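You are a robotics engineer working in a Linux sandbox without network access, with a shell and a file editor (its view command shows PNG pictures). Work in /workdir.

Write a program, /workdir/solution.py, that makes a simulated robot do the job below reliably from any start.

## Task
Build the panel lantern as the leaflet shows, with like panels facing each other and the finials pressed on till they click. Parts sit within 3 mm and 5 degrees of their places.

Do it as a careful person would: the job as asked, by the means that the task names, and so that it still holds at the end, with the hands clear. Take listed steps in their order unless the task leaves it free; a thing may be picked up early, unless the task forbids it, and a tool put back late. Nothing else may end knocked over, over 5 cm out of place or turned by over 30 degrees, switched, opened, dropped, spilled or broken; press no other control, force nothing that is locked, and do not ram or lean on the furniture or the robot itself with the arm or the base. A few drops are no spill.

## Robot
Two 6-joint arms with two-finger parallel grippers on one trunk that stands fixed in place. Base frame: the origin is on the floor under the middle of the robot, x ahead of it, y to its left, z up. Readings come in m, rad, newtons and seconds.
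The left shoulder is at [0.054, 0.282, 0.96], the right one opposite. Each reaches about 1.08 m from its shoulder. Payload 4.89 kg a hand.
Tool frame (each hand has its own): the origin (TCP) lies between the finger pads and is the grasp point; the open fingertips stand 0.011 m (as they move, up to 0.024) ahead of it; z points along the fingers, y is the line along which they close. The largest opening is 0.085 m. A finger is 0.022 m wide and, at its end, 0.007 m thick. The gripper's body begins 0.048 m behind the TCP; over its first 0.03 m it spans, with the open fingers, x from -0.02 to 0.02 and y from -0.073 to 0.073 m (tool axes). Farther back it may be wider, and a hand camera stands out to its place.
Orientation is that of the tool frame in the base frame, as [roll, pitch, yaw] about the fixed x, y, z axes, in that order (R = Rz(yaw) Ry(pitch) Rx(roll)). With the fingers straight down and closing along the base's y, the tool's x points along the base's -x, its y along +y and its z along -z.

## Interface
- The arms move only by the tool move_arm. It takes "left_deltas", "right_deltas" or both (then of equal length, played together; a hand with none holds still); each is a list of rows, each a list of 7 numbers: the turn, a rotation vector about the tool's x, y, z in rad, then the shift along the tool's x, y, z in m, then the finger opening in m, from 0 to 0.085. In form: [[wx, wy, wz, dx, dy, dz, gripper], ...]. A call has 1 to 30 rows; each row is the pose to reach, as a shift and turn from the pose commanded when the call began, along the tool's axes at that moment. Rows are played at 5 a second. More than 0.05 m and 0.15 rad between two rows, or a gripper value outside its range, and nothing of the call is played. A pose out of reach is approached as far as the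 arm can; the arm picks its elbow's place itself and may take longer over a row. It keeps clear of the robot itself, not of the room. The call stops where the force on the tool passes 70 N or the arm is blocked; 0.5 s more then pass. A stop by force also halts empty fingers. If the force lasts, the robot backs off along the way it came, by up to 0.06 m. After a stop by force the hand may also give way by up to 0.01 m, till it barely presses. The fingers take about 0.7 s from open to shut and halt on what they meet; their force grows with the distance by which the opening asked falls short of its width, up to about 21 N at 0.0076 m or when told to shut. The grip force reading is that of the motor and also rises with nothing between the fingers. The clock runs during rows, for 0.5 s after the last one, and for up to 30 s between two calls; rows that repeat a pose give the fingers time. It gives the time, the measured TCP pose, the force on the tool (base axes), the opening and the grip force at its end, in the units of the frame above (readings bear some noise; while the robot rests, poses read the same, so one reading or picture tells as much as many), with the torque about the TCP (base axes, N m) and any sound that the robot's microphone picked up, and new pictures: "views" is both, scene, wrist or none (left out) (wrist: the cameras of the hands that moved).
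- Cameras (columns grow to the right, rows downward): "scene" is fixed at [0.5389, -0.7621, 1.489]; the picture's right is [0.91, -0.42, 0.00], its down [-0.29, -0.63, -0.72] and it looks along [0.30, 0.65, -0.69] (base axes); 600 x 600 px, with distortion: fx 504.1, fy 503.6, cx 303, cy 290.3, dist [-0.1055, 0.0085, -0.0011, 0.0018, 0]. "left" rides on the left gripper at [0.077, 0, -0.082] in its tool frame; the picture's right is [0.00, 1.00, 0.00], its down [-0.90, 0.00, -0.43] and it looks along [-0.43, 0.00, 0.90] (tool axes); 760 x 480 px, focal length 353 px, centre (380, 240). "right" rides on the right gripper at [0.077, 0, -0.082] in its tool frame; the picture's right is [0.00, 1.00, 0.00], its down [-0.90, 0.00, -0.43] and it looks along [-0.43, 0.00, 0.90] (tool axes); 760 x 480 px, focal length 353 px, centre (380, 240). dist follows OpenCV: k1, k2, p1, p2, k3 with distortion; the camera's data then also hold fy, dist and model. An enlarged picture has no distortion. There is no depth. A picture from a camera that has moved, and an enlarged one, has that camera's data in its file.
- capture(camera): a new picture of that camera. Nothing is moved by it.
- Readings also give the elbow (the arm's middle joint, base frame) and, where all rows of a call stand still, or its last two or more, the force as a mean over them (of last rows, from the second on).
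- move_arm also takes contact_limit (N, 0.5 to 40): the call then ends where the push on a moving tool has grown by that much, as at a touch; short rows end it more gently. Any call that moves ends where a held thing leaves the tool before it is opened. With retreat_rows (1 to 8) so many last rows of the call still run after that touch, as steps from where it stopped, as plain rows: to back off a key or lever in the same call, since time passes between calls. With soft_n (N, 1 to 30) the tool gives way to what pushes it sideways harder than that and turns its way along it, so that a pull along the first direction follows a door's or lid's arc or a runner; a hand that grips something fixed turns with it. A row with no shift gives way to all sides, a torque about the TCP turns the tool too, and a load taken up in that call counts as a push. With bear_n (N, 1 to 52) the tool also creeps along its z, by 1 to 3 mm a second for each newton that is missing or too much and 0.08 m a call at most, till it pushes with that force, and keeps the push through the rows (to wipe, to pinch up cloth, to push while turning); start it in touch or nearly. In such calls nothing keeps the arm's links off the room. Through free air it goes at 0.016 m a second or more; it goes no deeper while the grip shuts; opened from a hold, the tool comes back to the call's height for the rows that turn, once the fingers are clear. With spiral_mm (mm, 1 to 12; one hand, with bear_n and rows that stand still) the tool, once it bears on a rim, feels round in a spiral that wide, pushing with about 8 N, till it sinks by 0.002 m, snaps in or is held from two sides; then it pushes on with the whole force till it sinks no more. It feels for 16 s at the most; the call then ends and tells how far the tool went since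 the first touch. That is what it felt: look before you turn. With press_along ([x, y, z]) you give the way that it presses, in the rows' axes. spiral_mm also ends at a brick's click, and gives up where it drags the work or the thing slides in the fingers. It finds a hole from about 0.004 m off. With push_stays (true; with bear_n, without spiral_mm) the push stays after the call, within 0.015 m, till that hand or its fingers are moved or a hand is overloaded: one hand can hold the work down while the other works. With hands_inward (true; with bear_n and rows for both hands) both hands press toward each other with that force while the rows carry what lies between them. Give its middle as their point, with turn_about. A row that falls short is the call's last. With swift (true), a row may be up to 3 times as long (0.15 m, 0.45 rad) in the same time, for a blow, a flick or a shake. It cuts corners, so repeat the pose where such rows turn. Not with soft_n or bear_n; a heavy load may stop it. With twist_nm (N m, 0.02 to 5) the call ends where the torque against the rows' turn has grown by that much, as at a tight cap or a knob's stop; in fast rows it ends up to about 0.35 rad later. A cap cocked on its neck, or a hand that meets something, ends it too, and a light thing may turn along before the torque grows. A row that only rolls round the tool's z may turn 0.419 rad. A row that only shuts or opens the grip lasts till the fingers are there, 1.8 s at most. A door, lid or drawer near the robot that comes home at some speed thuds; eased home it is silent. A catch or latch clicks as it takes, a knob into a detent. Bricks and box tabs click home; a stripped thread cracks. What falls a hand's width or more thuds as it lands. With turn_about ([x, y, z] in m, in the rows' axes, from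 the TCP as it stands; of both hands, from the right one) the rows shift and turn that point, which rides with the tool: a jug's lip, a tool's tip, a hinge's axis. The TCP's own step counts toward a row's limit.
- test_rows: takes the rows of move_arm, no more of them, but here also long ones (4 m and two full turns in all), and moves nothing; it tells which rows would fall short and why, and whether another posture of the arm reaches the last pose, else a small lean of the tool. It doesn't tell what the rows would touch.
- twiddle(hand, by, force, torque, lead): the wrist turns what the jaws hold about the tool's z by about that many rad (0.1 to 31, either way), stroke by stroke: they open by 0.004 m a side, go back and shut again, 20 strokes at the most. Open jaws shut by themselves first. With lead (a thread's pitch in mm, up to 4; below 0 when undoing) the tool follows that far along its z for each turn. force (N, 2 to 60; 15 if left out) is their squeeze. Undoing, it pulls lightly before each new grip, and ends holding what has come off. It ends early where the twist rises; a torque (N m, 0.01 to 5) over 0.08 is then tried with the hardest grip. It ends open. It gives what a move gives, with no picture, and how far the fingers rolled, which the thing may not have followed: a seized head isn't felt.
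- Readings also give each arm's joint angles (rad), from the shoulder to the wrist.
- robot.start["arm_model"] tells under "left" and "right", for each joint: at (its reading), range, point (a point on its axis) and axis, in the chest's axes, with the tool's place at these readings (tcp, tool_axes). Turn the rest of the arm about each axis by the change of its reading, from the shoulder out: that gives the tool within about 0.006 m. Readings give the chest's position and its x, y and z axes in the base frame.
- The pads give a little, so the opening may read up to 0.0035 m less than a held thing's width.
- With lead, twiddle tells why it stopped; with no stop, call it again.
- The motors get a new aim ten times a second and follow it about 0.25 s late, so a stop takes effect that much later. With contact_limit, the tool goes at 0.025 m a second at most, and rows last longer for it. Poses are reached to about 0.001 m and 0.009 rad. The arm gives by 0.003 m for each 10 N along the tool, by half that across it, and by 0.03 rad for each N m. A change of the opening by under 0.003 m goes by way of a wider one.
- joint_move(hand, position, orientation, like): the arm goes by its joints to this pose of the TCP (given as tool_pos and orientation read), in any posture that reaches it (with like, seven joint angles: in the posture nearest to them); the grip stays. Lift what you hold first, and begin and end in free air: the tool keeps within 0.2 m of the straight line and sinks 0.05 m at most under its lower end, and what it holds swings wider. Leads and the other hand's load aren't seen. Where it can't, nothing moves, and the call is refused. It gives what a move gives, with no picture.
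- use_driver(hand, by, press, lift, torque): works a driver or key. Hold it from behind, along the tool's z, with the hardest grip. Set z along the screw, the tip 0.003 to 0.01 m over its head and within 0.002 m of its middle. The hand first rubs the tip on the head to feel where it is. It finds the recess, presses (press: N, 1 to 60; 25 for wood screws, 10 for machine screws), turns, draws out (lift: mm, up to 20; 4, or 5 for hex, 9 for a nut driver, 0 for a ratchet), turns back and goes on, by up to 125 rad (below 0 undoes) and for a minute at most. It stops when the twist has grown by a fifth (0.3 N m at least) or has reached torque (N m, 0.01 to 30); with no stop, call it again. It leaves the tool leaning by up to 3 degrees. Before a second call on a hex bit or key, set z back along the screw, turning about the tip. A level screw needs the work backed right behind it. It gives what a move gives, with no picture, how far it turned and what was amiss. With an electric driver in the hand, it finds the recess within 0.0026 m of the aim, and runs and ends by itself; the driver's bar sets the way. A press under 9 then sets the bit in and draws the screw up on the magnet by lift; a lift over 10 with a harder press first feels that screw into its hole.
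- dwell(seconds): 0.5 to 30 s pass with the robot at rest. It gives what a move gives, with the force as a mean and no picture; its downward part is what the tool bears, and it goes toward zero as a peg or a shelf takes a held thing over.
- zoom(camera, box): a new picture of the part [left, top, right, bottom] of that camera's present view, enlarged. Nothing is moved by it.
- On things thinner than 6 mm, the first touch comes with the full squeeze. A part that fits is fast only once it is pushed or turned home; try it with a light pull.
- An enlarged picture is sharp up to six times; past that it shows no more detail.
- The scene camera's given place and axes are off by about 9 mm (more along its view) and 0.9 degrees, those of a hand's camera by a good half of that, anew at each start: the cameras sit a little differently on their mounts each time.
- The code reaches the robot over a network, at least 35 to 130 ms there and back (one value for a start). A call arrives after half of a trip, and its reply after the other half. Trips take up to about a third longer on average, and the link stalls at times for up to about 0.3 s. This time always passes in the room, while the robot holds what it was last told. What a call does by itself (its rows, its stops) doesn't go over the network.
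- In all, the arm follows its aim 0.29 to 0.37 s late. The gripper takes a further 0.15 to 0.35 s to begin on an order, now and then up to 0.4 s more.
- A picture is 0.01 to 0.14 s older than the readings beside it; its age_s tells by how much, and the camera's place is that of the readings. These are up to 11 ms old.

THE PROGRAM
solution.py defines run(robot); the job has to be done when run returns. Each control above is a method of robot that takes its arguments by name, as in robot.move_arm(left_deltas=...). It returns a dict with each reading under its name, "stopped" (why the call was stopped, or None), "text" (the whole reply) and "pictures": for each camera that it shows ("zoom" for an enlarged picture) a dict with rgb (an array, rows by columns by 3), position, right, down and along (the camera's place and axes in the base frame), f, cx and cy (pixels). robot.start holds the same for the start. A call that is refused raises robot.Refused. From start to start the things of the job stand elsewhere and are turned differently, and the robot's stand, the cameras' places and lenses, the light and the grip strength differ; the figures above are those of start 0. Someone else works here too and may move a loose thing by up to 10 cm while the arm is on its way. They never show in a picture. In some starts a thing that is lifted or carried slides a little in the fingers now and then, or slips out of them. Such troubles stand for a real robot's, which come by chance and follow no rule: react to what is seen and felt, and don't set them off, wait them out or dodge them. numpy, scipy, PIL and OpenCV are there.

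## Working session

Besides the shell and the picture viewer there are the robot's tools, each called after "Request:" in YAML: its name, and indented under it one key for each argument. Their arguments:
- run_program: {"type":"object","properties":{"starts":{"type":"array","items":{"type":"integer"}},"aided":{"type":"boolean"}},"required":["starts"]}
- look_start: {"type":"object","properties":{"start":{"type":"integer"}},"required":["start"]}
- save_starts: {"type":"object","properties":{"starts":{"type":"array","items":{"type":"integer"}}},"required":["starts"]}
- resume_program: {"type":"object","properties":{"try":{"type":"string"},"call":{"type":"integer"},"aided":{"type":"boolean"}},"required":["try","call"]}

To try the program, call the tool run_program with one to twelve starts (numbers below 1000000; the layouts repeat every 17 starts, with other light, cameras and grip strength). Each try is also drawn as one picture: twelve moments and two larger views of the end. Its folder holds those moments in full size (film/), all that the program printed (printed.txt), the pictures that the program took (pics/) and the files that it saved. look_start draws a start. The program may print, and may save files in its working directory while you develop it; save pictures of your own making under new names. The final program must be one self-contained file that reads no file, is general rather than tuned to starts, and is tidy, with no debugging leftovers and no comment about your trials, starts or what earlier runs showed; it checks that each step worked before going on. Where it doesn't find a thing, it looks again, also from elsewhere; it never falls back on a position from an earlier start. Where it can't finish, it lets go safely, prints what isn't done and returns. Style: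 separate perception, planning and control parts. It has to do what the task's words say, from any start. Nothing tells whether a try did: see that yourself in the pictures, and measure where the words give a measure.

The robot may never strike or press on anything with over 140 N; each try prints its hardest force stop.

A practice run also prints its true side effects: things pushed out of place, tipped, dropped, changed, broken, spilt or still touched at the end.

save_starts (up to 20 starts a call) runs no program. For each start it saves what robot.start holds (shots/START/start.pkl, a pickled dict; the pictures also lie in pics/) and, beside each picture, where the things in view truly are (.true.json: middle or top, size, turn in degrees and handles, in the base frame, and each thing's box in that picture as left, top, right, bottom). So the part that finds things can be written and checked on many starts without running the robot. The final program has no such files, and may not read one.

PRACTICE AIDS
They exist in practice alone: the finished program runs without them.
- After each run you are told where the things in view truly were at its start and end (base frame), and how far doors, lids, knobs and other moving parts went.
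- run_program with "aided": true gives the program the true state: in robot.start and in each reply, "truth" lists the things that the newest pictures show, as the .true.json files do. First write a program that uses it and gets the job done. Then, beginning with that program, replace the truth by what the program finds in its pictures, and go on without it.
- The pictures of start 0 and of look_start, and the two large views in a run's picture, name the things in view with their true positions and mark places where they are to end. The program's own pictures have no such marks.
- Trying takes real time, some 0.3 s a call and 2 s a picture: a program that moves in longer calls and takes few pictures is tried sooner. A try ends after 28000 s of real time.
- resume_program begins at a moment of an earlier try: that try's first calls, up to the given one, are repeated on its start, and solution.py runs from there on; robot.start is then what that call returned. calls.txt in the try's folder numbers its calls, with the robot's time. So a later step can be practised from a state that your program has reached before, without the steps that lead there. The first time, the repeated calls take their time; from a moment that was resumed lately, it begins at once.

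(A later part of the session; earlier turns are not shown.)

```bash
cd /workdir/work; cat src/d2_survey.py src/e1_grasps.py src/e2_paths.py
```

```text
# ======================================================================================
# Perception: finding the board, calibrating the cameras, finding loose parts
# ======================================================================================

def find_board(views, level=0.76, cell=0.004):
    """The board's rough frame, from matching its plan to a map of light wood; None if it isn't seen."""
    xs, ys = np.arange(0.3, 1.4, cell), np.arange(-0.9, 0.9, cell)
    points = np.stack([*np.meshgrid(xs, ys, indexing='ij'), np.full((len(xs), len(ys)), level)], -1)
    wood = np.zeros(points.shape[:2], np.float32)
    for view in views:
        pixels, _, inside = view.project(points)
        colours = view.colours(pixels)
        wood += (inside & (colours.max(-1) > 60)) * (2 * likeness(colours, WOOD) - 1)
    grid = np.stack(np.meshgrid(*(cell * np.arange(-n, n + 1) for n in (75, 125)), 0, indexing='ij'), -1)[:, :, 0]
    best, site = 0.35, None
    for heading in range(-30, 31, 2):
        x, y, _ = np.moveaxis(apply(turn(UP, -heading), grid), -1, 0)
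        beyond = np.maximum(abs(x - np.mean(BOARD_X)) - np.ptp(BOARD_X) / 2, abs(y) - BOARD_Y[1])
        crown = np.maximum(abs(x - CROWN_REST[0, 3]), abs(y - CROWN_REST[1, 3]))
        plan = (beyond < 0) * 2.0 - (beyond < 0.04)
        plan[(np.maximum(abs(x), abs(y)) < 0.075) | ((crown < 0.075) & (crown > 0.042))] = -2
        plan[(y > 0.12) & (y < 0.35) & (beyond < 0)] = 0
        match = cv2.matchTemplate(np.clip(wood, -1, 1), plan.astype(np.float32), cv2.TM_CCORR) / abs(plan).sum()
        i, j = np.unravel_index(match.argmax(), match.shape)
        if match[i, j] > best:
            best, site = match[i, j], shift(xs[i + 75], ys[j + 125], level + 0.018) @ turn(UP, heading)
    return site


def calibrate(views, site, obstacles):
    """Corrects the cameras' mounts and the arms' offsets so that all views agree on the base and the
    crown. Returns the poses of these two, or None if too few views bear them out."""
    cameras = list(dict.fromkeys(view.camera for view in views))
    sigma = np.r_[0.02, 0.02, 0.01, 0.001, 0.001, 0.05, 0.003, 0.003, 0.0003, 0.03,
                  np.tile(np.repeat([0.006, 0.012, 0.001, 0.001], 3), len(cameras))]

    def unpack(scaled):
        """Sets the cameras' corrections and gives the poses."""
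        v = scaled * sigma
        for camera, (error, offset) in zip(cameras, v[10:].reshape(-1, 2, 6)):
            camera.error, camera.offset = displacement(error), site @ displacement(offset) @ np.linalg.inv(site)
        base = site @ displacement(v[:6])
        return {BASE: base, CROWN: base @ CROWN_REST @ displacement(np.r_[v[6:9], 0, 0, v[9]])}

    def misfits(scaled):
        poses = unpack(scaled)
        wanted = np.array([poses[shape] for _, shape, _, _ in sightings])
        misses = difference(np.array([view.pose @ seen for view, _, seen, _ in sightings]), wanted)
        return np.r_[scaled, np.einsum('nij,nj->ni', [root for *_, root in sightings], misses).ravel()]

    state = np.zeros(len(sigma))
    for metres, degrees in ((0.007, 1.0), (0.0015, 0.4)):
        sightings, poses = [], unpack(state)
        for view, shape in itertools.product(views, (BASE, CROWN)):
            found = fit(shape, poses[shape], [view], carried(obstacles, poses[BASE]), metres, degrees)
            if found.score > 0.45 and found.count > 60:
                root = np.linalg.cholesky(found.information + 1e-3 * np.eye(6)).T
                sightings.append((view, shape, np.linalg.solve(view.pose, found.pose), root))
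        if min(len({view for view, *_ in sightings if view.camera is camera}) for camera in cameras) < 2:
            return None
        state = least_squares(misfits, state, loss='soft_l1', max_nfev=30).x
    return unpack(state)


def find_leaflet(views, scene):
    """The leaflet, as the place behind the board where its sheet covers most white."""
    sheet = np.array([(0.59 * up, 0.21 * across, 0.81 * up) for up in (0.012, 0.05, 0.12) for across in (-0.93, 0, 0.93)])
    round_it = np.vstack([sheet[:3] - 0.025 * EX, sheet[3::3] - 0.03 * EY, sheet[5::3] + 0.03 * EY])
    rng = np.random.default_rng(0)
    best, spread = np.array([0.2, 0, 0]), np.array([0.08, 0.25, 0.25])
    for _ in range(4):
        trials = np.vstack([best, best + spread * rng.normal(size=(1500, 3))])
        poses = scene.site @ displacement(np.insert(trials, [2, 2, 2], [TABLE_LEVEL, 0, 0], axis=1))
        points = np.vstack([sheet, round_it]) @ poses[:, :3, :3].swapaxes(1, 2) + poses[:, None, :3, 3]
        white = share_of(WHITE, points, views, scene.things())
        votes = white[:, :len(sheet)].mean(1) - white[:, len(sheet):].mean(1)
        best, spread = trials[votes.argmax()], 0.4 * spread
    if votes.max() < 0.2:
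        return None
    return Part(LEAFLET, fit(LEAFLET, poses[votes.argmax()], views, scene.things(), (0.01, 0.01, 0.001), (0.1, 0.1, 3)).pose)


def share_of(hue, points, views, known):
    """For a 2-d array of points, the share of the views that show this material there."""
    votes, seen = np.zeros((2, *points.shape[:2]))
    for view in views:
        pixels, free = view.uncovered(points, known)
        votes += free * likeness(view.colours(pixels), hue)
        seen += free
    return votes / (seen + 0.4)


def spots(shape, views, scene, cell=0.005):
    """Places on the table where there may be such a part, the likeliest first."""
    height, size = BULK[shape]
    floor = scene.floor(*np.meshgrid(np.arange(*TABLE_X, cell), np.arange(*TABLE_Y, cell)))
    share = share_of(shape.hue, floor + height * UP, views, scene.things())
    inner, outer = (ndimage.gaussian_filter(share, width * size / cell, mode='constant') for width in (0.3, 0.9))
    blob = inner - 0.7 * outer
    peaks = (blob == ndimage.maximum_filter(blob, round(size / cell))) & (blob > 0.12)
    return floor[peaks][np.argsort(-blob[peaks])]


def lying(shape, radius, headings):
    return [turn(UP, heading) @ shift(z=radius) @ turn(EY, 90) @ shift(z=-shape.height / 2) for heading in headings]


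# The height and the width of each part's bulk, and the ways in which it comes to rest.
BULK = {DIFFUSER: (0.009, 0.08), CHIMNEY: (0.035, 0.045), CANDLE: (0.02, 0.035), FINIAL: (0.012, 0.016)}
RESTS = {DIFFUSER: [turn(UP, heading) @ shift(z=0.002) for heading in (0, 30, 60)],
         CHIMNEY: [np.eye(4), *lying(CHIMNEY, 0.025, range(0, 180, 30))],
         CANDLE: [shift(z=0.002), *lying(CANDLE, 0.019, range(0, 360, 45))],
         FINIAL: [np.eye(4), *lying(FINIAL, 0.01, range(0, 360, 60))]}
SURE = 0.5  # the least score of a fit that is believed


def find_parts(shape, count, views, scene):
    """Adds up to so many parts of this shape, which the scene doesn't know yet, to the scene."""
    found, spread = [], 0.003 + 0.1 * BULK[shape][1]
    for spot in spots(shape, views, scene)[:count + 2]:
        near = sorted((view for view in views if view.project(spot, 10)[2]),
                      key=lambda view: np.linalg.norm(view.eye - spot) / view.focal)[:4]
        best = Fit(None)
        for rest in RESTS[shape]:
            guess = Part(shape, moved(rest, spot))
            best = max(best, fit(shape, guess.pose, near, scene.things(), (spread, spread, 0.004), 12, frame(guess.middle)),
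                       key=lambda result: result.score)
            if best.score > 0.75:
                break
        found.append(best)
        if sum(result.score > 0.65 for result in found) == count:
            break
    parts = []
    for result in sorted(found, key=lambda result: -result.score):
        part = Part(shape, result.pose)
        if result.score > SURE and len(parts) < count and all(np.linalg.norm(part.middle - p.middle) > 0.018 for p in parts):
            parts.append(part)
    scene.parts += parts
    return parts


# ======================================================================================
# Planning: where the parts belong, and how to take them there
# ======================================================================================

BUILD_ORDER = [(CANDLE, 0), (CHIMNEY, 0), *((POST, k) for k in range(4)), (BLUE_PANEL, 0), (BLUE_PANEL, 1),
               (RED_PANEL, 2), (RED_PANEL, 3), (CROWN, 0), (DIFFUSER, 0), *((FINIAL, k) for k in range(4))]
SLOTS = ((0, 1), (2, 3), (0, 2), (1, 3))  # the pairs of posts between which the panels go
PANELS = (BLUE_PANEL, RED_PANEL)
CROWN_LEVEL = SHOULDER - TENON


def drawn_seat(shape, number):
    """A part's place in the frame of the base."""
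    posts = np.multiply(QUADRANTS, PITCH)
    if shape in PANELS:
        a, b = posts[list(SLOTS[number])]
        return shift(*(a + b) / 2) @ turn(UP, 90 * (a[0] == b[0]))
    return {POST: shift(*posts[number], -TENON), CROWN: shift(z=CROWN_LEVEL),
            DIFFUSER: shift(z=CROWN_LEVEL + CROWN_HEIGHT - PLUG_HEIGHT),
            FINIAL: shift(*posts[number], CROWN_LEVEL + CROWN_HEIGHT)}.get(shape, np.eye(4))


def spanning(frame_near, drawn, measured):
    """The frame, shifted and turned on the level, that lays the drawn points best on the measured ones."""
    a, b = (points[:, :2] - points[:, :2].mean(0) for points in (drawn, apply(np.linalg.inv(frame_near), measured)))
    turned = frame_near @ turn(UP, np.degrees(np.arctan2(np.sum(a[:, 0] * b[:, 1] - a[:, 1] * b[:, 0]), np.sum(a * b))))
    return moved(turned, (measured - apply(turned, drawn)).mean(0) * [1, 1, 0])


class Seat:
    """A part's place on the lantern, as given by the parts that are there already."""

    def __init__(self, scene, shape, number):
        self.scene, self.shape, self.number = scene, shape, number
        posts = {CROWN: range(4), FINIAL: [number]}.get(shape, SLOTS[number] if shape in PANELS else [])
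        self.posts = [scene.built[POST, k] for k in posts]
        self.supports = [scene.built[CROWN, 0]] if shape in (DIFFUSER, FINIAL) else [scene.base]
        self.supports += self.posts
        self.drawn_posts = np.array([drawn_seat(POST, k)[:3, 3] for k in posts])

    @property
    def home(self):
        """The part's pose when it is in."""
        frame_below = self.supports[0].pose @ np.linalg.inv(drawn_seat(self.supports[0].shape, 0))
        home = frame_below @ drawn_seat(self.shape, self.number)
        if self.shape is FINIAL:
            return moved(home, (apply(self.posts[0].pose, POST_HEIGHT * UP) - home[:3, 3]) * [1, 1, 0])
        return home

    @property
    def mouth(self):
        """The part's pose when it begins to go in. Posts lean a little, so their tops count."""
        home = self.home
        if self.shape is CROWN or self.shape in PANELS:
            height = POST_HEIGHT if self.shape is CROWN else SHOULDER
            tops = np.array([apply(post.pose, height * UP) for post in self.posts])
            home = spanning(self.scene.base.pose, self.drawn_posts, tops) @ drawn_seat(self.shape, self.number)
        return moved(home, HANDLING[self.shape].depth * UP)

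    @property
    def points(self):
        """The region where the part meets its place, to be looked at."""
        own = corners(self.shape.boxes)
        low, high = own.min(0) - 0.008, own.max(0) + 0.008
        return apply(self.mouth, corners(block((low[0], high[0]), (low[1], high[1]), (-0.005, 0.03))))


@dataclass
class Handling:
    width: float  # of the part between the pads
    depth: float  # by which it sinks into its place
    hover: float  # height over its place at which it is measured
    grips: np.ndarray  # tool poses in the part's frame
    costs: np.ndarray
    drops: np.ndarray  # for each grip, how far above its place the part is let go

    @property
    def opening(self):
        return min(self.width + 0.018, WIDE_OPEN)


def handling(shape, width, depth, hover, tilts, floors, overshoots=(0.009,), spots=(np.eye(4),), drops=(0,)):
    """All grips that lean by one of the tilts, with the pads' lowest corner at one of the floors and
    their tips so far past one of the spots. What comes earlier in each list is preferred."""
    found = []
    for tilt, roll, *options in itertools.product(tilts, (0, 180), *map(enumerate, (floors, overshoots, spots, drops))):
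        ranks, (floor, overshoot, spot, drop) = zip(*options)
        height = floor + overshoot * np.cos(np.radians(tilt)) + FINGER_WIDTH / 2 * np.sin(np.radians(tilt))
        grip = spot @ shift(z=height) @ turn(EY, -tilt) @ FINGERS_DOWN @ turn(UP, roll)
        cost = np.dot(ranks, (0.3, 0.4, 0, 1)) + 12 * abs(spot[0, 3]) + ((tilt - 30) / 55) ** 2
        found.append((grip @ shift(z=overshoot - fingertips(width)), cost, drop))
    grips, costs, drops = map(np.array, zip(*found))
    free = clearance(carried(hand_boxes(width), grips), shape.boxes) > 0.002
    return Handling(width, depth, hover, grips[free], costs[free], drops[free])


HANDLING = {
    CANDLE: handling(CANDLE, 0.038, RING_HEIGHT, 0.025, range(0, 91, 15), [0.0095]),
    CHIMNEY: handling(CHIMNEY, 0.0508, RING_HEIGHT, 0.055, range(0, 91, 15), [0.035]),
    POST: handling(POST, 0.018, TENON, 0.035, (25, 40, 55, 70, 80, 90), (0.105, 0.075), (0.009, 0.004)),
    CROWN: handling(CROWN, 0.033, POST_HEIGHT - SHOULDER, 0.037, range(0, 61, 15), [-0.004], [0],
                    [shift(y=-0.0586), shift(y=0.0586)]),
    DIFFUSER: handling(DIFFUSER, 0.018, PLUG_HEIGHT, 0.028, range(0, 61, 15), [0.012],
                       spots=[turn(UP, heading) for heading in range(0, 90, 15)]),
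    FINIAL: handling(FINIAL, 0.02, 0.012, 0.025, range(0, 91, 15), [0.003], (0.009, 0.006, 0.003)),
    **{panel: handling(panel, PANEL_THICKNESS, CROWN_LEVEL, 0.15, (0, 15, 30, 45, 55, 65, 72, 79),
                       (PANEL_HEIGHT - 0.024, PANEL_HEIGHT - 0.017), spots=[shift(x) for x in (0, -0.015, -0.03)],
                       drops=(0, 0.012, 0.024)) for panel in PANELS}}
LEAST_REACH = 0.004


def withdrawn(poses, share=1.0):
    """The tool poses drawn back and up in the plane of the pads, from where the hand comes to a part."""
    closing = poses[..., :3, 1]
    return moved(poses, 0.06 * share * unit(unit(UP - closing * closing[..., 2:]) - poses[..., :3, 2]))


def reach_cost(slack):
    return np.where(slack > LEAST_REACH, 2 * ramp(slack, 0.06, 0) ** 2, np.inf)


def station_costs(side, poses, shape, rises, obstacles):
    """The cost of taking or leaving a part at each tool pose, with a straight rise to or from it."""
    how, rises = HANDLING[shape], np.multiply.outer(rises, UP)
    shut = np.stack([poses, moved(poses, rises / 4), moved(poses, rises)], 1)
    opened = np.stack([poses, withdrawn(poses, 0.4), withdrawn(poses)], 1)
    costs = reach_cost(joints_for(side, np.concatenate([shut, opened], 1))[1].min(1))
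    for stations, opening in ((opened, how.opening), (shut, how.width)):
        for fingers, least, ample in ((True, 0.0008, 0.005), (False, 0.003, 0.014)):
            live = np.isfinite(costs)
            stack = stations[live].reshape(-1, 4, 4)
            bulk = carried(finger_boxes(opening), stack) if fingers else arm_boxes(side, stack, hand_boxes(opening))
            gaps = clearance(bulk, obstacles, ample).reshape(-1, 3).min(1)
            costs[live] += np.where(gaps > least, (0.3 if fingers else 0.7) * ramp(gaps, ample, least), np.inf)
    return costs


def best_stations(side, shape, poses, chosen, rise, obstacles, drops=0.0):
    """For each chosen grip, the best tool pose at a part in any of these equivalent poses, and its cost."""
    tools = poses[None] @ HANDLING[shape].grips[chosen, None]
    drops = np.broadcast_to(np.reshape(drops, (-1, 1)), tools.shape[:2])
    tools = moved(tools, drops[..., None] * UP)
    costs = station_costs(side, tools.reshape(-1, 4, 4), shape, rise - drops.ravel(), obstacles).reshape(drops.shape)
    costs += 0.05 * abs(joints_for(side, tools)[0] - joints_for(side, HOMES[side])[0]).sum(-1)
    return tools[np.arange(len(tools)), costs.argmin(1)], costs.min(1)


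def lift_height(part, obstacles):
    """How far a part has to go straight up to be free."""
    heights = np.array([0.02, 0.03, 0.045, 0.06, 0.09, 0.12, 0.15])
    lifted = carried(part.shape.boxes, moved(np.tile(part.pose, (len(heights), 1, 1)), np.outer(heights, UP)))
    return heights[np.argmax(clearance(lifted, obstacles) > 0.006)]


@dataclass
class Transfer:
    cost: float
    side: str
    grip: np.ndarray
    drop: float
    pick: np.ndarray  # tool poses
    place: np.ndarray


def pick_options(part, obstacles):
    """For each arm, the grips by which it can take the part, with their tool poses and costs."""
    how, options = HANDLING[part.shape], {}
    for side in SIDES:
        tools, costs = best_stations(side, part.shape, part.pose @ part.shape.turns, np.arange(len(how.grips)),
                                     lift_height(part, obstacles), obstacles)
        chosen = np.flatnonzero(np.isfinite(costs))
        if len(chosen):
            options[side] = chosen, tools[chosen], costs[chosen] + how.costs[chosen]
    return options


def plan_transfers(shape, options, target, hover, obstacles):
    """The ways to take a part to the target pose with one of its pick options, the best first."""
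    how, transfers = HANDLING[shape], []
    upright = target @ shape.turns[shape.turns[:, 2, 2] > 0]
    for side, (chosen, picks, pick_costs) in options.items():
        places, costs = best_stations(side, shape, upright, chosen, hover, obstacles, how.drops[chosen])
        transfers += [Transfer(cost, side, how.grips[k], how.drops[k], pick, place)
                      for k, pick, place, cost in zip(chosen, picks, places, costs + pick_costs) if np.isfinite(cost)]
    return sorted(transfers, key=lambda transfer: transfer.cost)


def finished_lantern(scene):
    return join(*(carried(shape.boxes, scene.base.pose @ drawn_seat(shape, k)) for shape, k in BUILD_ORDER))


def free_spots(scene, part):
    """Upright poses for the part on the board in front of the base, the most open first."""
    spots = scene.floor(*np.reshape(np.meshgrid((-0.165, -0.135), np.arange(-0.33, 0.09, 0.03)), (2, -1)))
    poses = moved(np.tile(frame(axes=scene.site[:3, :3]), (len(spots), 1, 1)), spots)
    room = clearance(carried(part.shape.boxes, poses), scene.things(part), 0.04)
    order = np.argsort(0.1 * abs(spots[:, 1]) - room)
    return poses[order[room[order] > 0.012]]


# ======================================================================================
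# Planning: ways through the air, and places to look from
# ======================================================================================

HOMES = {side: shift(0.48, 0.52 * sign, 1.12) @ FINGERS_DOWN for side, sign in SIDES.items()}
TRAVEL_MARGIN = 0.018


def distance_between(a, b):
    """A length for the way between poses, in which turns count as they do for the hand's body."""
    cosine = (np.sum(a[..., :3, :3] * b[..., :3, :3], axis=(-1, -2)) - 1) / 2
    return np.linalg.norm((a - b)[..., :3, 3], axis=-1) + 0.15 * np.arccos(np.clip(cosine, -1, 1))


def swing(side, start, goal, shares):
    """The tool poses and arm boxes at these shares of an even move of the joints."""
    first, last = joints_for(side, np.array([start, goal]))[0]
    return posture(side, first + np.outer(shares, last - first))


def swing_rows(side, start, goal):
    """The poses of a move of the joints that starts and ends gently and keeps the limits of a row."""
    for count in itertools.count(2):
        speeds = np.minimum(3, np.minimum(np.arange(count) + 1, count - np.arange(count)))
        poses = swing(side, start, goal, np.r_[0, np.cumsum(speeds) / speeds.sum()])[0]
        steps = np.linalg.norm(difference(poses[:-1], poses[1:]).reshape(-1, 2, 3), axis=2)
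        if (steps.max(0) < (0.046, 0.14)).all():
            return [*poses[1:-1], goal]


def plan_route(side, start, goal, rigid, obstacles):
    """The poses through which the arm, with these boxes on its tool, swings to the goal, or None."""
    ends = np.array([start, goal])
    end_gaps = clearance(arm_boxes(side, ends, rigid), obstacles)

    def passable(a, b):
        poses, links = swing(side, a, b, np.linspace(0, 1, 2 + int(distance_between(a, b) / 0.015)))
        allowed = np.minimum(end_gaps, 0.8 * end_gaps) - 0.0015 + 0.1 * distance_between(ends, poses[:, None])
        gaps = clearance(np.concatenate([links, carried(rigid, poses)], 1), obstacles, TRAVEL_MARGIN)
        return (gaps >= np.minimum(allowed.min(1), TRAVEL_MARGIN)).all()

    def exits(pose):
        back = unit((SHOULDER_POINT * [1, SIDES[side], 1] - pose[:3, 3]) * [1, 1, 0])
        vias = [moved(pose, up * UP + far * back)
                for up, far in ((0.04, 0), (0.08, 0.015), (0.13, 0.01), (0.13, 0.05), (0.2, 0.08), (0.06, 0.08), (0.16, 0.2))]
        vias.append(pose @ shift(z=-0.1))
        return [pose] + [via for via in vias if joints_for(side, via)[1] > LEAST_REACH and passable(pose, via)]

    if joints_for(side, goal)[1] < LEAST_REACH / 2:
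        return None
    if passable(start, goal):
        return [goal]
    routes = [[start, *middle, goal] for middle in itertools.product(exits(start), exits(goal))]
    routes.sort(key=lambda route: distance_between(np.array(route[:-1]), np.array(route[1:])).sum())
    for _, out, into, _ in routes[1:]:
        if passable(out, into):
            return [pose for pose in (out, into) if pose is not start and pose is not goal] + [goal]
    return None


SIGHT = CAMERA_MOUNT[:3, :3] @ unit(np.array([0, -0.13, 1]))  # a line of sight that the fingers leave free
LOOK_TURNS = np.array([turn(UP, heading) @ turn(EY, -tilt) @ FINGERS_DOWN @ turn(UP, roll)
                       for heading in range(-120, 121, 20) for tilt in (-15, 5, 22, 40, 55, 70)
                       for roll in (0, -50, 50, -95, 95, -140, 140)])


def plan_views(side, now, points, distance, earlier, rigid, obstacles, blockers, steepness=0.35):
    """Tool poses from which the camera sees the points, the best first. They are about that far off,
    at least that steep, and across the earlier lines of sight."""
    ranges = np.repeat([distance, 1.35 * distance], len(LOOK_TURNS))
    turns = np.tile(LOOK_TURNS, (2, 1, 1))
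    sights = turns[:, :3, :3] @ SIGHT
    eyes = points.mean(0) - ranges[:, None] * sights
    poses = moved(turns, eyes - turns[:, :3, :3] @ CAMERA_MOUNT[:3, 3])
    joints, slack = joints_for(side, poses)
    costs = reach_cost(slack - 0.01) / 2 + ranges / distance + 0.1 * abs(joints - joints_for(side, now)[0]).sum(1)
    costs[-sights[:, 2] < steepness] = np.inf
    for sight in earlier:
        costs += 2.5 * (sights @ sight) ** 4
    best = np.argsort(costs)[:min(250, np.isfinite(costs).sum())]
    best = best[clearance(arm_boxes(side, poses[best], rigid), obstacles, 0.022) > 0.02]
    for k in best:
        local = apply(np.linalg.inv(poses[k] @ CAMERA_MOUNT), points)
        outside = (abs(local[:, :2]) > local[:, 2:] * (1.0, 0.64)).any(1)
        costs[k] += 4 * np.mean(outside | hidden(eyes[k], points, join(blockers, carried(rigid, poses[k]))))
    return poses[best[np.argsort(costs[best])]]


class Search:
    """Chooses where to try a part next, from where it has been tried in vain."""

    def __init__(self, spread=0.0007, play=0.0005):
        self.play = play
        self.places = np.random.default_rng(0).standard_t(4, (400, 3)) * [spread, spread, 0]
        self.weights = np.ones(len(self.places))
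        self.offset = np.zeros(3)

    def rule_out(self, offset):
        self.weights *= 1 - 0.9 * np.exp(-np.sum((self.places - offset)[:, :2] ** 2, 1) / self.play ** 2 / 2)
        nearness = np.exp(-np.sum((self.places - self.places[:, None]) ** 2, 2) / self.play ** 2 / 2)
        self.offset = self.places[np.argmax(nearness @ self.weights)]
```

```bash
cd /workdir/work; cat base.py; cat t_plan.py; cat t_cal.py; cat viz.py; cat layouts.py; cat e15.py; cat data.py
```

```text
import numpy as np, cv2, pickle, time
from scipy.spatial.transform import Rotation as Rot, Slerp
def pose_of(r,h):
    return np.array(r[h+'_tool_pos']), Rot.from_euler('xyz',r[h+'_orientation']).as_matrix()
DOWN=np.diag([-1.,1.,-1.])
def Rz(a): return Rot.from_euler('z',a,degrees=True).as_matrix()
def Ry(a): return Rot.from_euler('y',a,degrees=True).as_matrix()
def Rx(a): return Rot.from_euler('x',a,degrees=True).as_matrix()
class Arm:
    def __init__(s,robot,h):
        s.robot=robot; s.h=h; s.p,s.R=pose_of(robot.start,h); s.g=0.085; s.last=robot.start
    def go(s,p,R=None,g=None,step=0.04,rstep=0.13,hold=0,views='none',**kw):
        p=np.array(p,float); R=s.R if R is None else R; g=s.g if g is None else g
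        d=s.R.T@(p-s.p); w=Rot.from_matrix(s.R.T@R).as_rotvec()
        n=int(max(1,np.ceil(np.linalg.norm(d)/step),np.ceil(np.linalg.norm(w)/rstep)))
        if n+hold>30:
            s.go((p+s.p)/2,s.R@Rot.from_rotvec(w/2).as_matrix(),g,step,rstep,**kw); return s.go(p,R,g,step,rstep,hold,views,**kw)
        rows=[list(w*k/n)+list(d*k/n)+[g] for k in range(1,n+1)]
        rows+=[rows[-1]]*hold
        rows=[[float(x) for x in r] for r in rows]
        r=s.robot.move_arm(**{s.h+'_deltas':rows},views=views,**kw)
        s.last=r; s.g=g
        s.p,s.R=p,R
        mp,mR=pose_of(r,s.h)
        if r['stopped']: s.p,s.R=mp,mR
        print(s.h,'go',np.round(p,4),'err',np.round((mp-p)*1000,1),np.round(np.degrees(Rot.from_matrix(mR@R.T).as_rotvec()),2),'F',r[s.h+'_wrist_force'],'w',r[s.h+'_gripper_width'],r['stopped'])
        return r
def ik(h,p,R):
    """returns q(6), slack (m of unused reach)"""
    M=np.diag([1,1 if h=='left' else -1,1.])
    p=M@np.array(p,float); z=M@R[:,2]; x=M@R[:,0]
    W=p-0.242*z-np.array([0.06,0.42,0.96]); rho=np.hypot(W[0],W[1])
    psi=np.arctan2(W[1],W[0])+np.arcsin(0.134/rho)
    e=np.array([np.cos(psi),np.sin(psi),0]); a=np.array([-e[1],e[0],0])
    n=np.cross(z,a); n/=np.linalg.norm(n)
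    J=W-0.1*n; r,hh=J@e,J[2]; D=np.hypot(r,hh)
    q3=np.arccos(np.clip((D*D-0.425**2-0.392**2)/(2*0.425*0.392),-1,1))
    q2=np.arctan2(r,hh)-np.arctan2(0.392*np.sin(q3),0.425+0.392*np.cos(q3))
    q4=q2+q3-np.arctan2(-n[2],n@e)
    q5=np.arccos(-z@a)
    q6=np.arctan2(np.cross(-n,x)@(-z),(-n)@x)
    return np.array([-psi,q2,q3,q4,q5,q6]),0.817-D
def ray(pic,u,v):
    return np.array(pic['along'])+np.array(pic['right'])*(u-pic['cx'])/pic['f']+np.array(pic['down'])*(v-pic['cy'])/pic['f']
def onplane(pic,u,v,z):
    d=ray(pic,u,v); o=np.array(pic['position']); return o+d*(z-o[2])/d[2]
CAMP=np.array([0.077,0,-0.082]); _a=np.array([-0.4307,0,0.9025]); CAMR=np.array([[0,1,0],[-0.9025,0,-0.4307],_a]).T
class Arm2:
    def __init__(s,robot,h,log):
        s.robot=robot; s.h=h; s.p,s.R=pose_of(robot.start,h); s.g=0.085; s.last=robot.start; s.log=log
    def go(s,p,R=None,g=None,step=0.04,rstep=0.13,hold=0,views='none',quiet=False,**kw):
        p=np.array(p,float); R=s.R if R is None else R; g=s.g if g is None else g
        q,sl=ik(s.h,p,R)
        if sl<0.001 and not kw.pop('force',False): print('UNREACHABLE',s.h,p,sl); return None
        d=s.R.T@(p-s.p); w=Rot.from_matrix(s.R.T@R).as_rotvec()
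        n=int(max(1,np.ceil(np.linalg.norm(d)/step),np.ceil(np.linalg.norm(w)/rstep)))
        if n+hold>30:
            s.go((p+s.p)/2,s.R@Rot.from_rotvec(w/2).as_matrix(),g,step,rstep,**kw); return s.go(p,R,g,step,rstep,hold,views,**kw)
        rows=[list(w*k/n)+list(d*k/n)+[g] for k in range(1,n+1)]
        rows+=[rows[-1]]*hold
        rows=[[float(x) for x in r] for r in rows]
        r=s.robot.move_arm(**{s.h+'_deltas':rows},views=views,**kw)
        s.last=r; s.g=g
        s.p,s.R=pose_of(r,s.h)
        if not quiet: print('%.1f'%r['t'],s.h,'go',np.round(p,4),'err',np.round((s.p-p)*1000,1),np.round(np.degrees(Rot.from_matrix(s.R@R.T).as_rotvec()),2),'F',r[s.h+'_wrist_force'],'w',r[s.h+'_gripper_width'],r[s.h+'_grasp_force'],'slack %.3f'%sl,r['stopped'],r.get('sound'))
        return r
    def aim(s,target,R,dist,**kw):
        c=np.array(target)-dist*(R@CAMR[:,2]); return s.go(c-R@CAMP,R,hold=2,**kw)
    def cap(s,tag=''):
        r=s.robot.capture(camera=s.h); s.log.append((tag,s.h,r['pictures'][s.h],s.p,s.R,r.get('truth'))); return r['pictures'][s.h]
    def zoom(s,target,k,tag=''):
        c=s.R.T@(np.array(target)-s.p)-CAMP; c=CAMR.T@c
        u,v=380+353*c[0]/c[2],240+353*c[1]/c[2]; w,h=380/k,240/k
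        u=np.clip(u,w,760-w); v=np.clip(v,h,480-h)
        r=s.robot.zoom(camera=s.h,box=[int(u-w),int(v-h),int(u+w),int(v+h)]); s.log.append((tag,s.h,r['pictures']['zoom'],s.p,s.R,r.get('truth'))); return r['pictures']['zoom']
def fk(h,q):
    psi=-q[0]; e=np.array([np.cos(psi),np.sin(psi),0]); a=np.array([-e[1],e[0],0]); k=np.array([0,0,1.])
    J=np.array([0.06,0.42,0.96])+0.425*(np.sin(q[1])*e+np.cos(q[1])*k)+0.392*(np.sin(q[1]+q[2])*e+np.cos(q[1]+q[2])*k)
    pt=q[1]+q[2]-q[3]; n=np.cos(pt)*e-np.sin(pt)*k; W=J-0.134*a+0.1*n
    z=-a*np.cos(q[4])-np.cross(n,a)*np.sin(q[4]); x=-n*np.cos(q[5])+np.cross(z,n)*np.sin(q[5])
    M=np.array([1,1 if h=='left' else -1,1.]); x=x*M; zz=z*M
    return (W+0.242*z)*M,np.array([x,np.cross(zz,x),zz]).T
def travel(s,p,R,g=None,hold=2):
    g=s.g if g is None else g
    q0,_=ik(s.h,s.p,s.R); q1,sl=ik(s.h,p,R)
    if sl<0.002 or abs(q1[5])>3.04: print('UNREACHABLE',s.h,p,sl,q1); return None
    n=2
    while True:
        P=[fk(s.h,q0+(q1-q0)*t) for t in np.linspace(0,1,n+1)]
        if max(max(np.linalg.norm(a[0]-b[0])/0.045,Rot.from_matrix(a[1].T@b[1]).magnitude()/0.14) for a,b in zip(P,P[1:]))<1: break
        n+=1
    P=P[1:]+[P[-1]]*hold
    while P:
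        rows=[[float(v) for v in list(Rot.from_matrix(s.R.T@b).as_rotvec())+list(s.R.T@(a-s.p))+[g]] for a,b in P[:30]]; P=P[30:]
        r=s.robot.move_arm(**{s.h+'_deltas':rows},views='none'); s.p,s.R=pose_of(r,s.h)
    s.g=g; s.last=r
    print('%.1f'%r['t'],s.h,'travel',np.round(p,4),'err',np.round((s.p-p)*1000,1),np.round(np.degrees(Rot.from_matrix(s.R@R.T).as_rotvec()),2),'slack %.3f'%sl,r['stopped'])
    return r
Arm2.travel=travel
def aim(s,target,R,dist,**kw):
    c=np.array(target)-dist*(R@CAMR[:,2]); return s.travel(c-R@CAMP,R,**kw)
Arm2.aim=aim
UP=np.array([0,0,1.])
class Arm3(Arm2):
    """tracks the commanded pose"""
    def __init__(s,robot,h,log):
        super().__init__(robot,h,log); s.cp,s.cR=s.p.copy(),s.R.copy(); s.P=np.eye(3)*0.25; s.PR=0.25; s.g=min(0.085,max(0,robot.start[h+'_gripper_width']))
    def play(s,poses,g=None,quiet=False,**kw):
        g=s.g if g is None else g
        while poses:
            part,poses=poses[:30],poses[30:]
            rows=[[float(v) for v in list(Rot.from_matrix(s.cR.T@b).as_rotvec())+list(s.cR.T@(a-s.cp))+[g]] for a,b in part]
            r=s.robot.move_arm(**{s.h+'_deltas':rows},views='none',**kw); s.p,s.R=pose_of(r,s.h); s.last=r; s.g=g
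            p0,R0=s.cp,s.cR; F=np.array(r[s.h+'_wrist_force'])
            if r['stopped']:
                path=[(p0,R0)]+part; best=None
                for (a,A),(b,Bm) in zip(path,path[1:]):
                    d=b-a; t=np.clip((s.p-a)@d/max(d@d,1e-12),0,1); e=np.linalg.norm(a+t*d-s.p)
                    if best is None or e<best[0]: best=(e,a+t*d,A@Rot.from_rotvec(t*Rot.from_matrix(A.T@Bm).as_rotvec()).as_matrix(),d)
                s.cp,s.cR=best[1],best[2]; d=best[3]/max(np.linalg.norm(best[3]),1e-9); s.P+=np.outer(d,d); poses=[]
            else:
                s.cp,s.cR=part[-1]
            e=s.p-s.cp; w=Rot.from_matrix(s.R@s.cR.T).as_rotvec()
            if not quiet: print('%.1f'%r['t'],s.h[0],np.round(s.cp,4),'e',np.round(e*1000,1),np.round(np.degrees(w),2),'F',r[s.h+'_wrist_force'],'T',r[s.h+'_ft_torque'],'w',r[s.h+'_gripper_width'],'sl %.3f'%ik(s.h,s.cp,s.cR)[1],(r['stopped'] or '')[:60],[l for l in r['text'].split('\n') if not l.startswith(('left','right','chest','t:','stopped'))] or '')
            if np.linalg.norm(F)<2.5 and not r['stopped'] and 'bear_n' not in kw:
                if np.linalg.norm(e)>0.0022 or np.linalg.norm(w)>0.012:
                    s.cp,s.cR=s.p.copy(),s.R.copy(); s.P=np.eye(3)*0.25; s.PR=0.25; print('  resync')
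                elif np.linalg.norm(s.cp-p0)>0.002:
                    s.P+=np.eye(3)*0.002; K=s.P@np.linalg.inv(s.P+np.eye(3)*0.25); s.cp=s.cp+K@e; s.P=(np.eye(3)-K)@s.P
                if Rot.from_matrix(R0.T@s.cR).magnitude()>0.02 and np.linalg.norm(w)<0.012:
                    k=s.PR/(s.PR+0.25); s.cR=Rot.from_rotvec(k*w).as_matrix()@s.cR; s.PR*=1-k
        return r
    def go(s,p,R=None,g=None,step=0.04,rstep=0.13,hold=0,**kw):
        p=np.array(p,float); R=s.cR if R is None else R
        d=p-s.cp; w=Rot.from_matrix(s.cR.T@R).as_rotvec()
        n=int(max(1,np.ceil(np.linalg.norm(d)/step),np.ceil(np.linalg.norm(w)/rstep)))
        P=[(s.cp+d*k/n,s.cR@Rot.from_rotvec(w*k/n).as_matrix()) for k in range(1,n+1)]
        return s.play(P+[P[-1]]*hold,g,**kw)
    def by(s,d,**kw): return s.go(s.cp+np.array(d),**kw)
    def grip(s,g): return s.go(s.cp,g=g)
    def travel(s,p,R,g=None,hold=1):
        q0,_=ik(s.h,s.cp,s.cR); q1,sl=ik(s.h,p,R)
        if sl<0.001 or abs(q1[5])>3.04: raise RuntimeError(('UNREACHABLE',s.h,p,sl,q1))
        n=2
        while True:
            P=[fk(s.h,q0+(q1-q0)*t) for t in np.linspace(0,1,n+1)]
            if max(max(np.linalg.norm(a[0]-b[0])/0.045,Rot.from_matrix(a[1].T@b[1]).magnitude()/0.14) for a,b in zip(P,P[1:]))<1: break
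            n+=1
        return s.play(P[1:]+[P[-1]]*hold,g)
import sys,time,numpy as np
sys.path.insert(0,'/workdir/work')
import sol as S, base as Bs
from layouts import layout
np.set_printoptions(suppress=True,precision=3,linewidth=200)
def mkscene(s):
    B,th=layout(s); sc=S.Scene(S.frame(B)); site=sc.site
    sc.parts+=[S.Part(S.CROWN,site@S.CROWN_REST),S.Part(S.LEAFLET,site@S.shift(0.17,0,S.TABLE_LEVEL))]+[S.Part(S.POST,site@X) for X in S.POST_RESTS]+[S.Part(sh,site@X) for sh,X in zip((S.RED_PANEL,)*2+(S.BLUE_PANEL,)*2,S.PANEL_RESTS)]
    for t in th:
        sh={'candle':S.CANDLE,'chimney':S.CHIMNEY,'diffuser':S.DIFFUSER,'finial':S.FINIAL}[t['name'].split()[-1]]
        R=S.turn(S.UP,t['yaw'])@S.turn(S.EY,t['tilt']) if t['tilt']>60 else S.turn(S.EY,-t['tilt'])@S.turn(S.UP,t['yaw'])
        sc.parts.append(S.Part(sh,S.frame(t['centre'])@R@S.shift(z=-sh.height/2)))
    return sc
if __name__=='__main__':
  for h in S.SIDES:
    P=S.shift(.8,.1,.9)@S.turn(S.UP,20)@S.turn(S.EY,-40)@S.FINGERS_DOWN; q,sl=S.joints_for(h,P); assert np.allclose(q,Bs.ik(h,P[:3,3],P[:3,:3])[0]); assert np.allclose(S.posture(h,q[None])[0][0],P)
  print({k.name:len(v.grips) for k,v in S.HANDLING.items()})
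  for s in map(int,sys.argv[1:]):
    sc=mkscene(s); t0=time.time(); print(s,end=': ')
    for shape,k in S.BUILD_ORDER:
        seat=S.Seat(sc,shape,k); how=S.HANDLING[shape]; T=[]
        for part in sorted(sc.loose(shape),key=lambda p:p.pose[0,3] if shape is not S.FINIAL else np.linalg.norm(p.middle-seat.home[:3,3])):
            ob=sc.obstacles(part); op=S.pick_options(part,ob); T=S.plan_transfers(shape,op,seat.home,how.hover,ob)
            if T: break
        if T:
            t=T[0]; rigid=S.join(S.hand_boxes(how.width),S.finger_boxes(how.width),S.carried(shape.boxes,np.linalg.inv(t.grip)))
            r=S.plan_route(t.side,S.moved(t.pick,S.lift_height(part,ob)*S.UP),S.moved(t.place,(how.hover-t.drop)*S.UP),rigid,ob)
            print('%s%d %s t%d%s c%.1f%s r%s |'%(shape.name[:3],k,t.side[0],round(S.angle_between(t.grip[:3,2],-S.UP)),'^' if t.grip[2,0]>0.01 else '',t.cost,' d%d'%(t.drop*1000) if t.drop else '',len(r) if r else 'NONE'),end=' ')
        else: print(shape.name[:3],k,'NOPLAN(%s) |'%','.join(op),end=' ')
        part.pose=seat.home; sc.built[shape,k]=part
    print('%.0fs'%(time.time()-t0))
from viz import *
from data import load,STARTS
from layouts import layout
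import time,pickle
np.set_printoptions(suppress=True,precision=2,linewidth=200)
def views_of(s):
    log=load(s); cams={h:S.Camera() for h in S.SIDES}
    for l in log[:2]: cams[l[1]].balance(l[2]['rgb'])
    V=[]
    for l in log:
        v=S.View(l[2],cams[l[1]],S.arm_boxes(l[1],S.frame(l[3],l[4])[None],S.join(S.hand_boxes(0.085),S.finger_boxes(0.085)))[0]); v.tag=l[0]; v.truth=l[5]; v.side=l[1]; V.append(v)
    return V,cams
RACK=S.join(*(S.carried(S.POST.boxes,X) for X in S.POST_RESTS),*(S.carried(S.RED_PANEL.boxes,X) for X in S.PANEL_RESTS))
def calibrated(s):
    V,cams=views_of(s); c=pickle.load(open('/workdir/work/cal.pkl','rb'))[s]
    for h in cams: cams[h].error,cams[h].offset=c[h]
    return V,c['base'],c['crown']
if __name__=='__main__':
    out={}
    for s in STARTS:
        V,cams=views_of(s); B,_=layout(s); t=time.time()
        site=S.find_board(V[:2]); t1=time.time()
        P=S.calibrate([v for v in V if v.tag in('over','cal')],site,RACK)
        f=lambda X:np.r_[(X[:3,3]-B)*1000,np.degrees(np.arctan2(X[1,0],X[0,0]))]
        print(s,f(site),f(P[S.BASE]),f(P[S.CROWN]),*[S.difference(np.eye(4),c.error)*([1000]*3+[57.3]*3) for c in cams.values()],'%.1f %.1f'%(t1-t,time.time()-t1))
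        out[s]={'base':P[S.BASE],'crown':P[S.CROWN],**{h:(c.error,c.offset) for h,c in cams.items()}}
    pickle.dump(out,open('/workdir/work/cal.pkl','wb'))
import sys; sys.path.insert(0,'/workdir/work')
import numpy as np,cv2
import sol as S
from mont import mont
def image(view,k=1):
    im=np.clip(view.rgb*view.camera.gain,0,255).astype(np.uint8)[:,:,::-1].copy()
    return cv2.resize(im,None,fx=k,fy=k,interpolation=cv2.INTER_CUBIC) if k!=1 else im
def draw(im,view,shape,pose,obst=None,k=1,col=(0,255,0)):
    P,N,h,o=shape.outline(S.apply(np.linalg.inv(pose),view.eye)); P=S.apply(pose,P)
    uv,_,ins=view.project(P); ok=ins&~S.hidden(view.eye,P,S.join(S.join() if obst is None else obst,view.robot_boxes,S.carried(shape.boxes,pose)))
    for p,oo in zip(uv[ok],o[ok]): cv2.circle(im,tuple(np.round(((p+.5)*k-.5)*16).astype(int)),16,col if oo else (255,0,255),-1,cv2.LINE_AA,4)
def drawboxes(im,view,boxes,k=1,col=(255,255,0)):
    C=S.corners(boxes).reshape(-1,8,3)
    for c in C:
        uv,z,_=view.project(c)
        for i in range(8):
            for b in (1,2,4):
                if not i&b and min(z[i],z[i|b])>0.015 and abs(uv[[i,i|b]]).max()<5000: cv2.line(im,tuple(np.round((uv[i]+.5)*k-.5).astype(int)),tuple(np.round((uv[i|b]+.5)*k-.5).astype(int)),col,1)
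def crop(im,view,pts,k=1,m=20):
    uv=view.project(pts)[0]*k; a=np.maximum(uv.min(0)-m,0).astype(int); b=(uv.max(0)+m).astype(int); return im[a[1]:b[1],a[0]:b[0]]
def support(im,view,shape,pose,obst,k=1):
    P,N,h,o=shape.outline(S.apply(np.linalg.inv(pose),view.eye)); P=S.apply(pose,P)
    uv,_,ins=view.project(P,4); ok=ins&~S.hidden(view.eye,P,S.join(obst,view.robot_boxes,S.carried(shape.boxes,pose)))
    t=S.trace(shape,pose,view,obst,pose,np.full(6,1e-4),1)
    if t is None: return
    sup=t.support(np.zeros(6),1.6*t.blur).max(1)
    for p,q in zip(uv[ok],sup): cv2.circle(im,tuple(np.round(((p+.5)*k-.5)*16).astype(int)),24,(0,int(255*min(1,q*1.3)),int(255*(1-q))),-1,cv2.LINE_AA,4)
def panel(view,parts,obst,size=380,boxes=None):
    pts=np.vstack([p.points for p in parts[:1]]); uv=np.clip(view.project(pts)[0],0,[760,480]); k=min(4,size/(np.ptp(uv,axis=0).max()+8))
    im=image(view,k)
    for p in parts: support(im,view,p.shape,p.pose,S.join(obst,*[q.boxes for q in parts if q is not p]),k)
    if boxes is not None: drawboxes(im,view,boxes,k)
    c=(uv.min(0)+uv.max(0))/2*k; return cv2.getRectSubPix(im,(size,size),(float(c[0]),float(c[1])))
import json,glob,numpy as np
def layout(s):
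    th={}
    for f in glob.glob(f'/workdir/shots/{s%17}/**/*.true.json',recursive=True):
        for t in json.load(open(f))['things']: th[(t['name'],tuple(t['centre']))]=t
    c=[t for t in th.values() if 'crown' in t['name']][0]['centre']
    return np.array([c[0]+0.005,c[1]+0.2,0.778]),[t for t in th.values() if t['name'].split()[-1] in('candle','chimney','diffuser','finial')]
if __name__=='__main__':
  for s in range(17):
    B,th=layout(s)
    print(s,'B',np.round(B[:2],3),' '.join('%s(%d,%d,%d%s)'%(t['name'].split()[-1][:3],*np.round((np.array(t['centre'][:2])-B[:2])*1000),round(t['centre'][2]*1000-740),',t%d'%t['tilt'] if t['tilt'] else '') for t in sorted(th,key=lambda t:t['name'])))
def run(robot):
    np.set_printoptions(suppress=True,precision=2,linewidth=200)
    L=Arm3(robot,'left',[]); T=Rz(-40)@Ry(-55)@DOWN
    p=np.array([0.86,0.12,1.0]); 
    L.travel(p,T)
    def raw(rows,**kw):
        r=robot.move_arm(left_deltas=[[0.,0.,0.]+[float(v) for v in T.T@d]+[0.08] for d in rows],views='none',**kw); return np.array(r['left_tool_pos'])
    a=L.p; rng=np.random.default_rng(0)
    for name,kw in (('plain',{}),('limit',{'contact_limit':2})):
      for dz in (0.001,0.003,0.012):
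        E=[]
        for k in range(9):
            a=raw([p-a+0.02*rng.normal(size=3)*0.5,p-a]); e=[a-p]
            for j in (1,2,3):
                t=p-UP*dz*j; n=max(1,round(dz/0.0015)); d=t-a if j<3 else -UP*dz
                b=raw([d*(i+1)/n for i in range(n)],**kw); e.append(b-a-d); a=b
            a=raw([p-a]); E.append(e)
        E=np.array(E)*1000
        print(name,dz,'rms xyz of step errors',np.sqrt((E**2).mean(0)).ravel(),'corr',[round(np.corrcoef(E[:,j,:2].ravel(),E[:,j+1,:2].ravel())[0,1],2) for j in range(3)])
import pickle,glob,numpy as np,cv2,sys
sys.path.insert(0,'/workdir/work')
from mont import mont
STARTS=[102,103,104,106,108,109,110,111,112,114,117,118]
def load(s): return pickle.load(open(f'/workdir/runs/013_start{s}/log.pkl','rb'))
```

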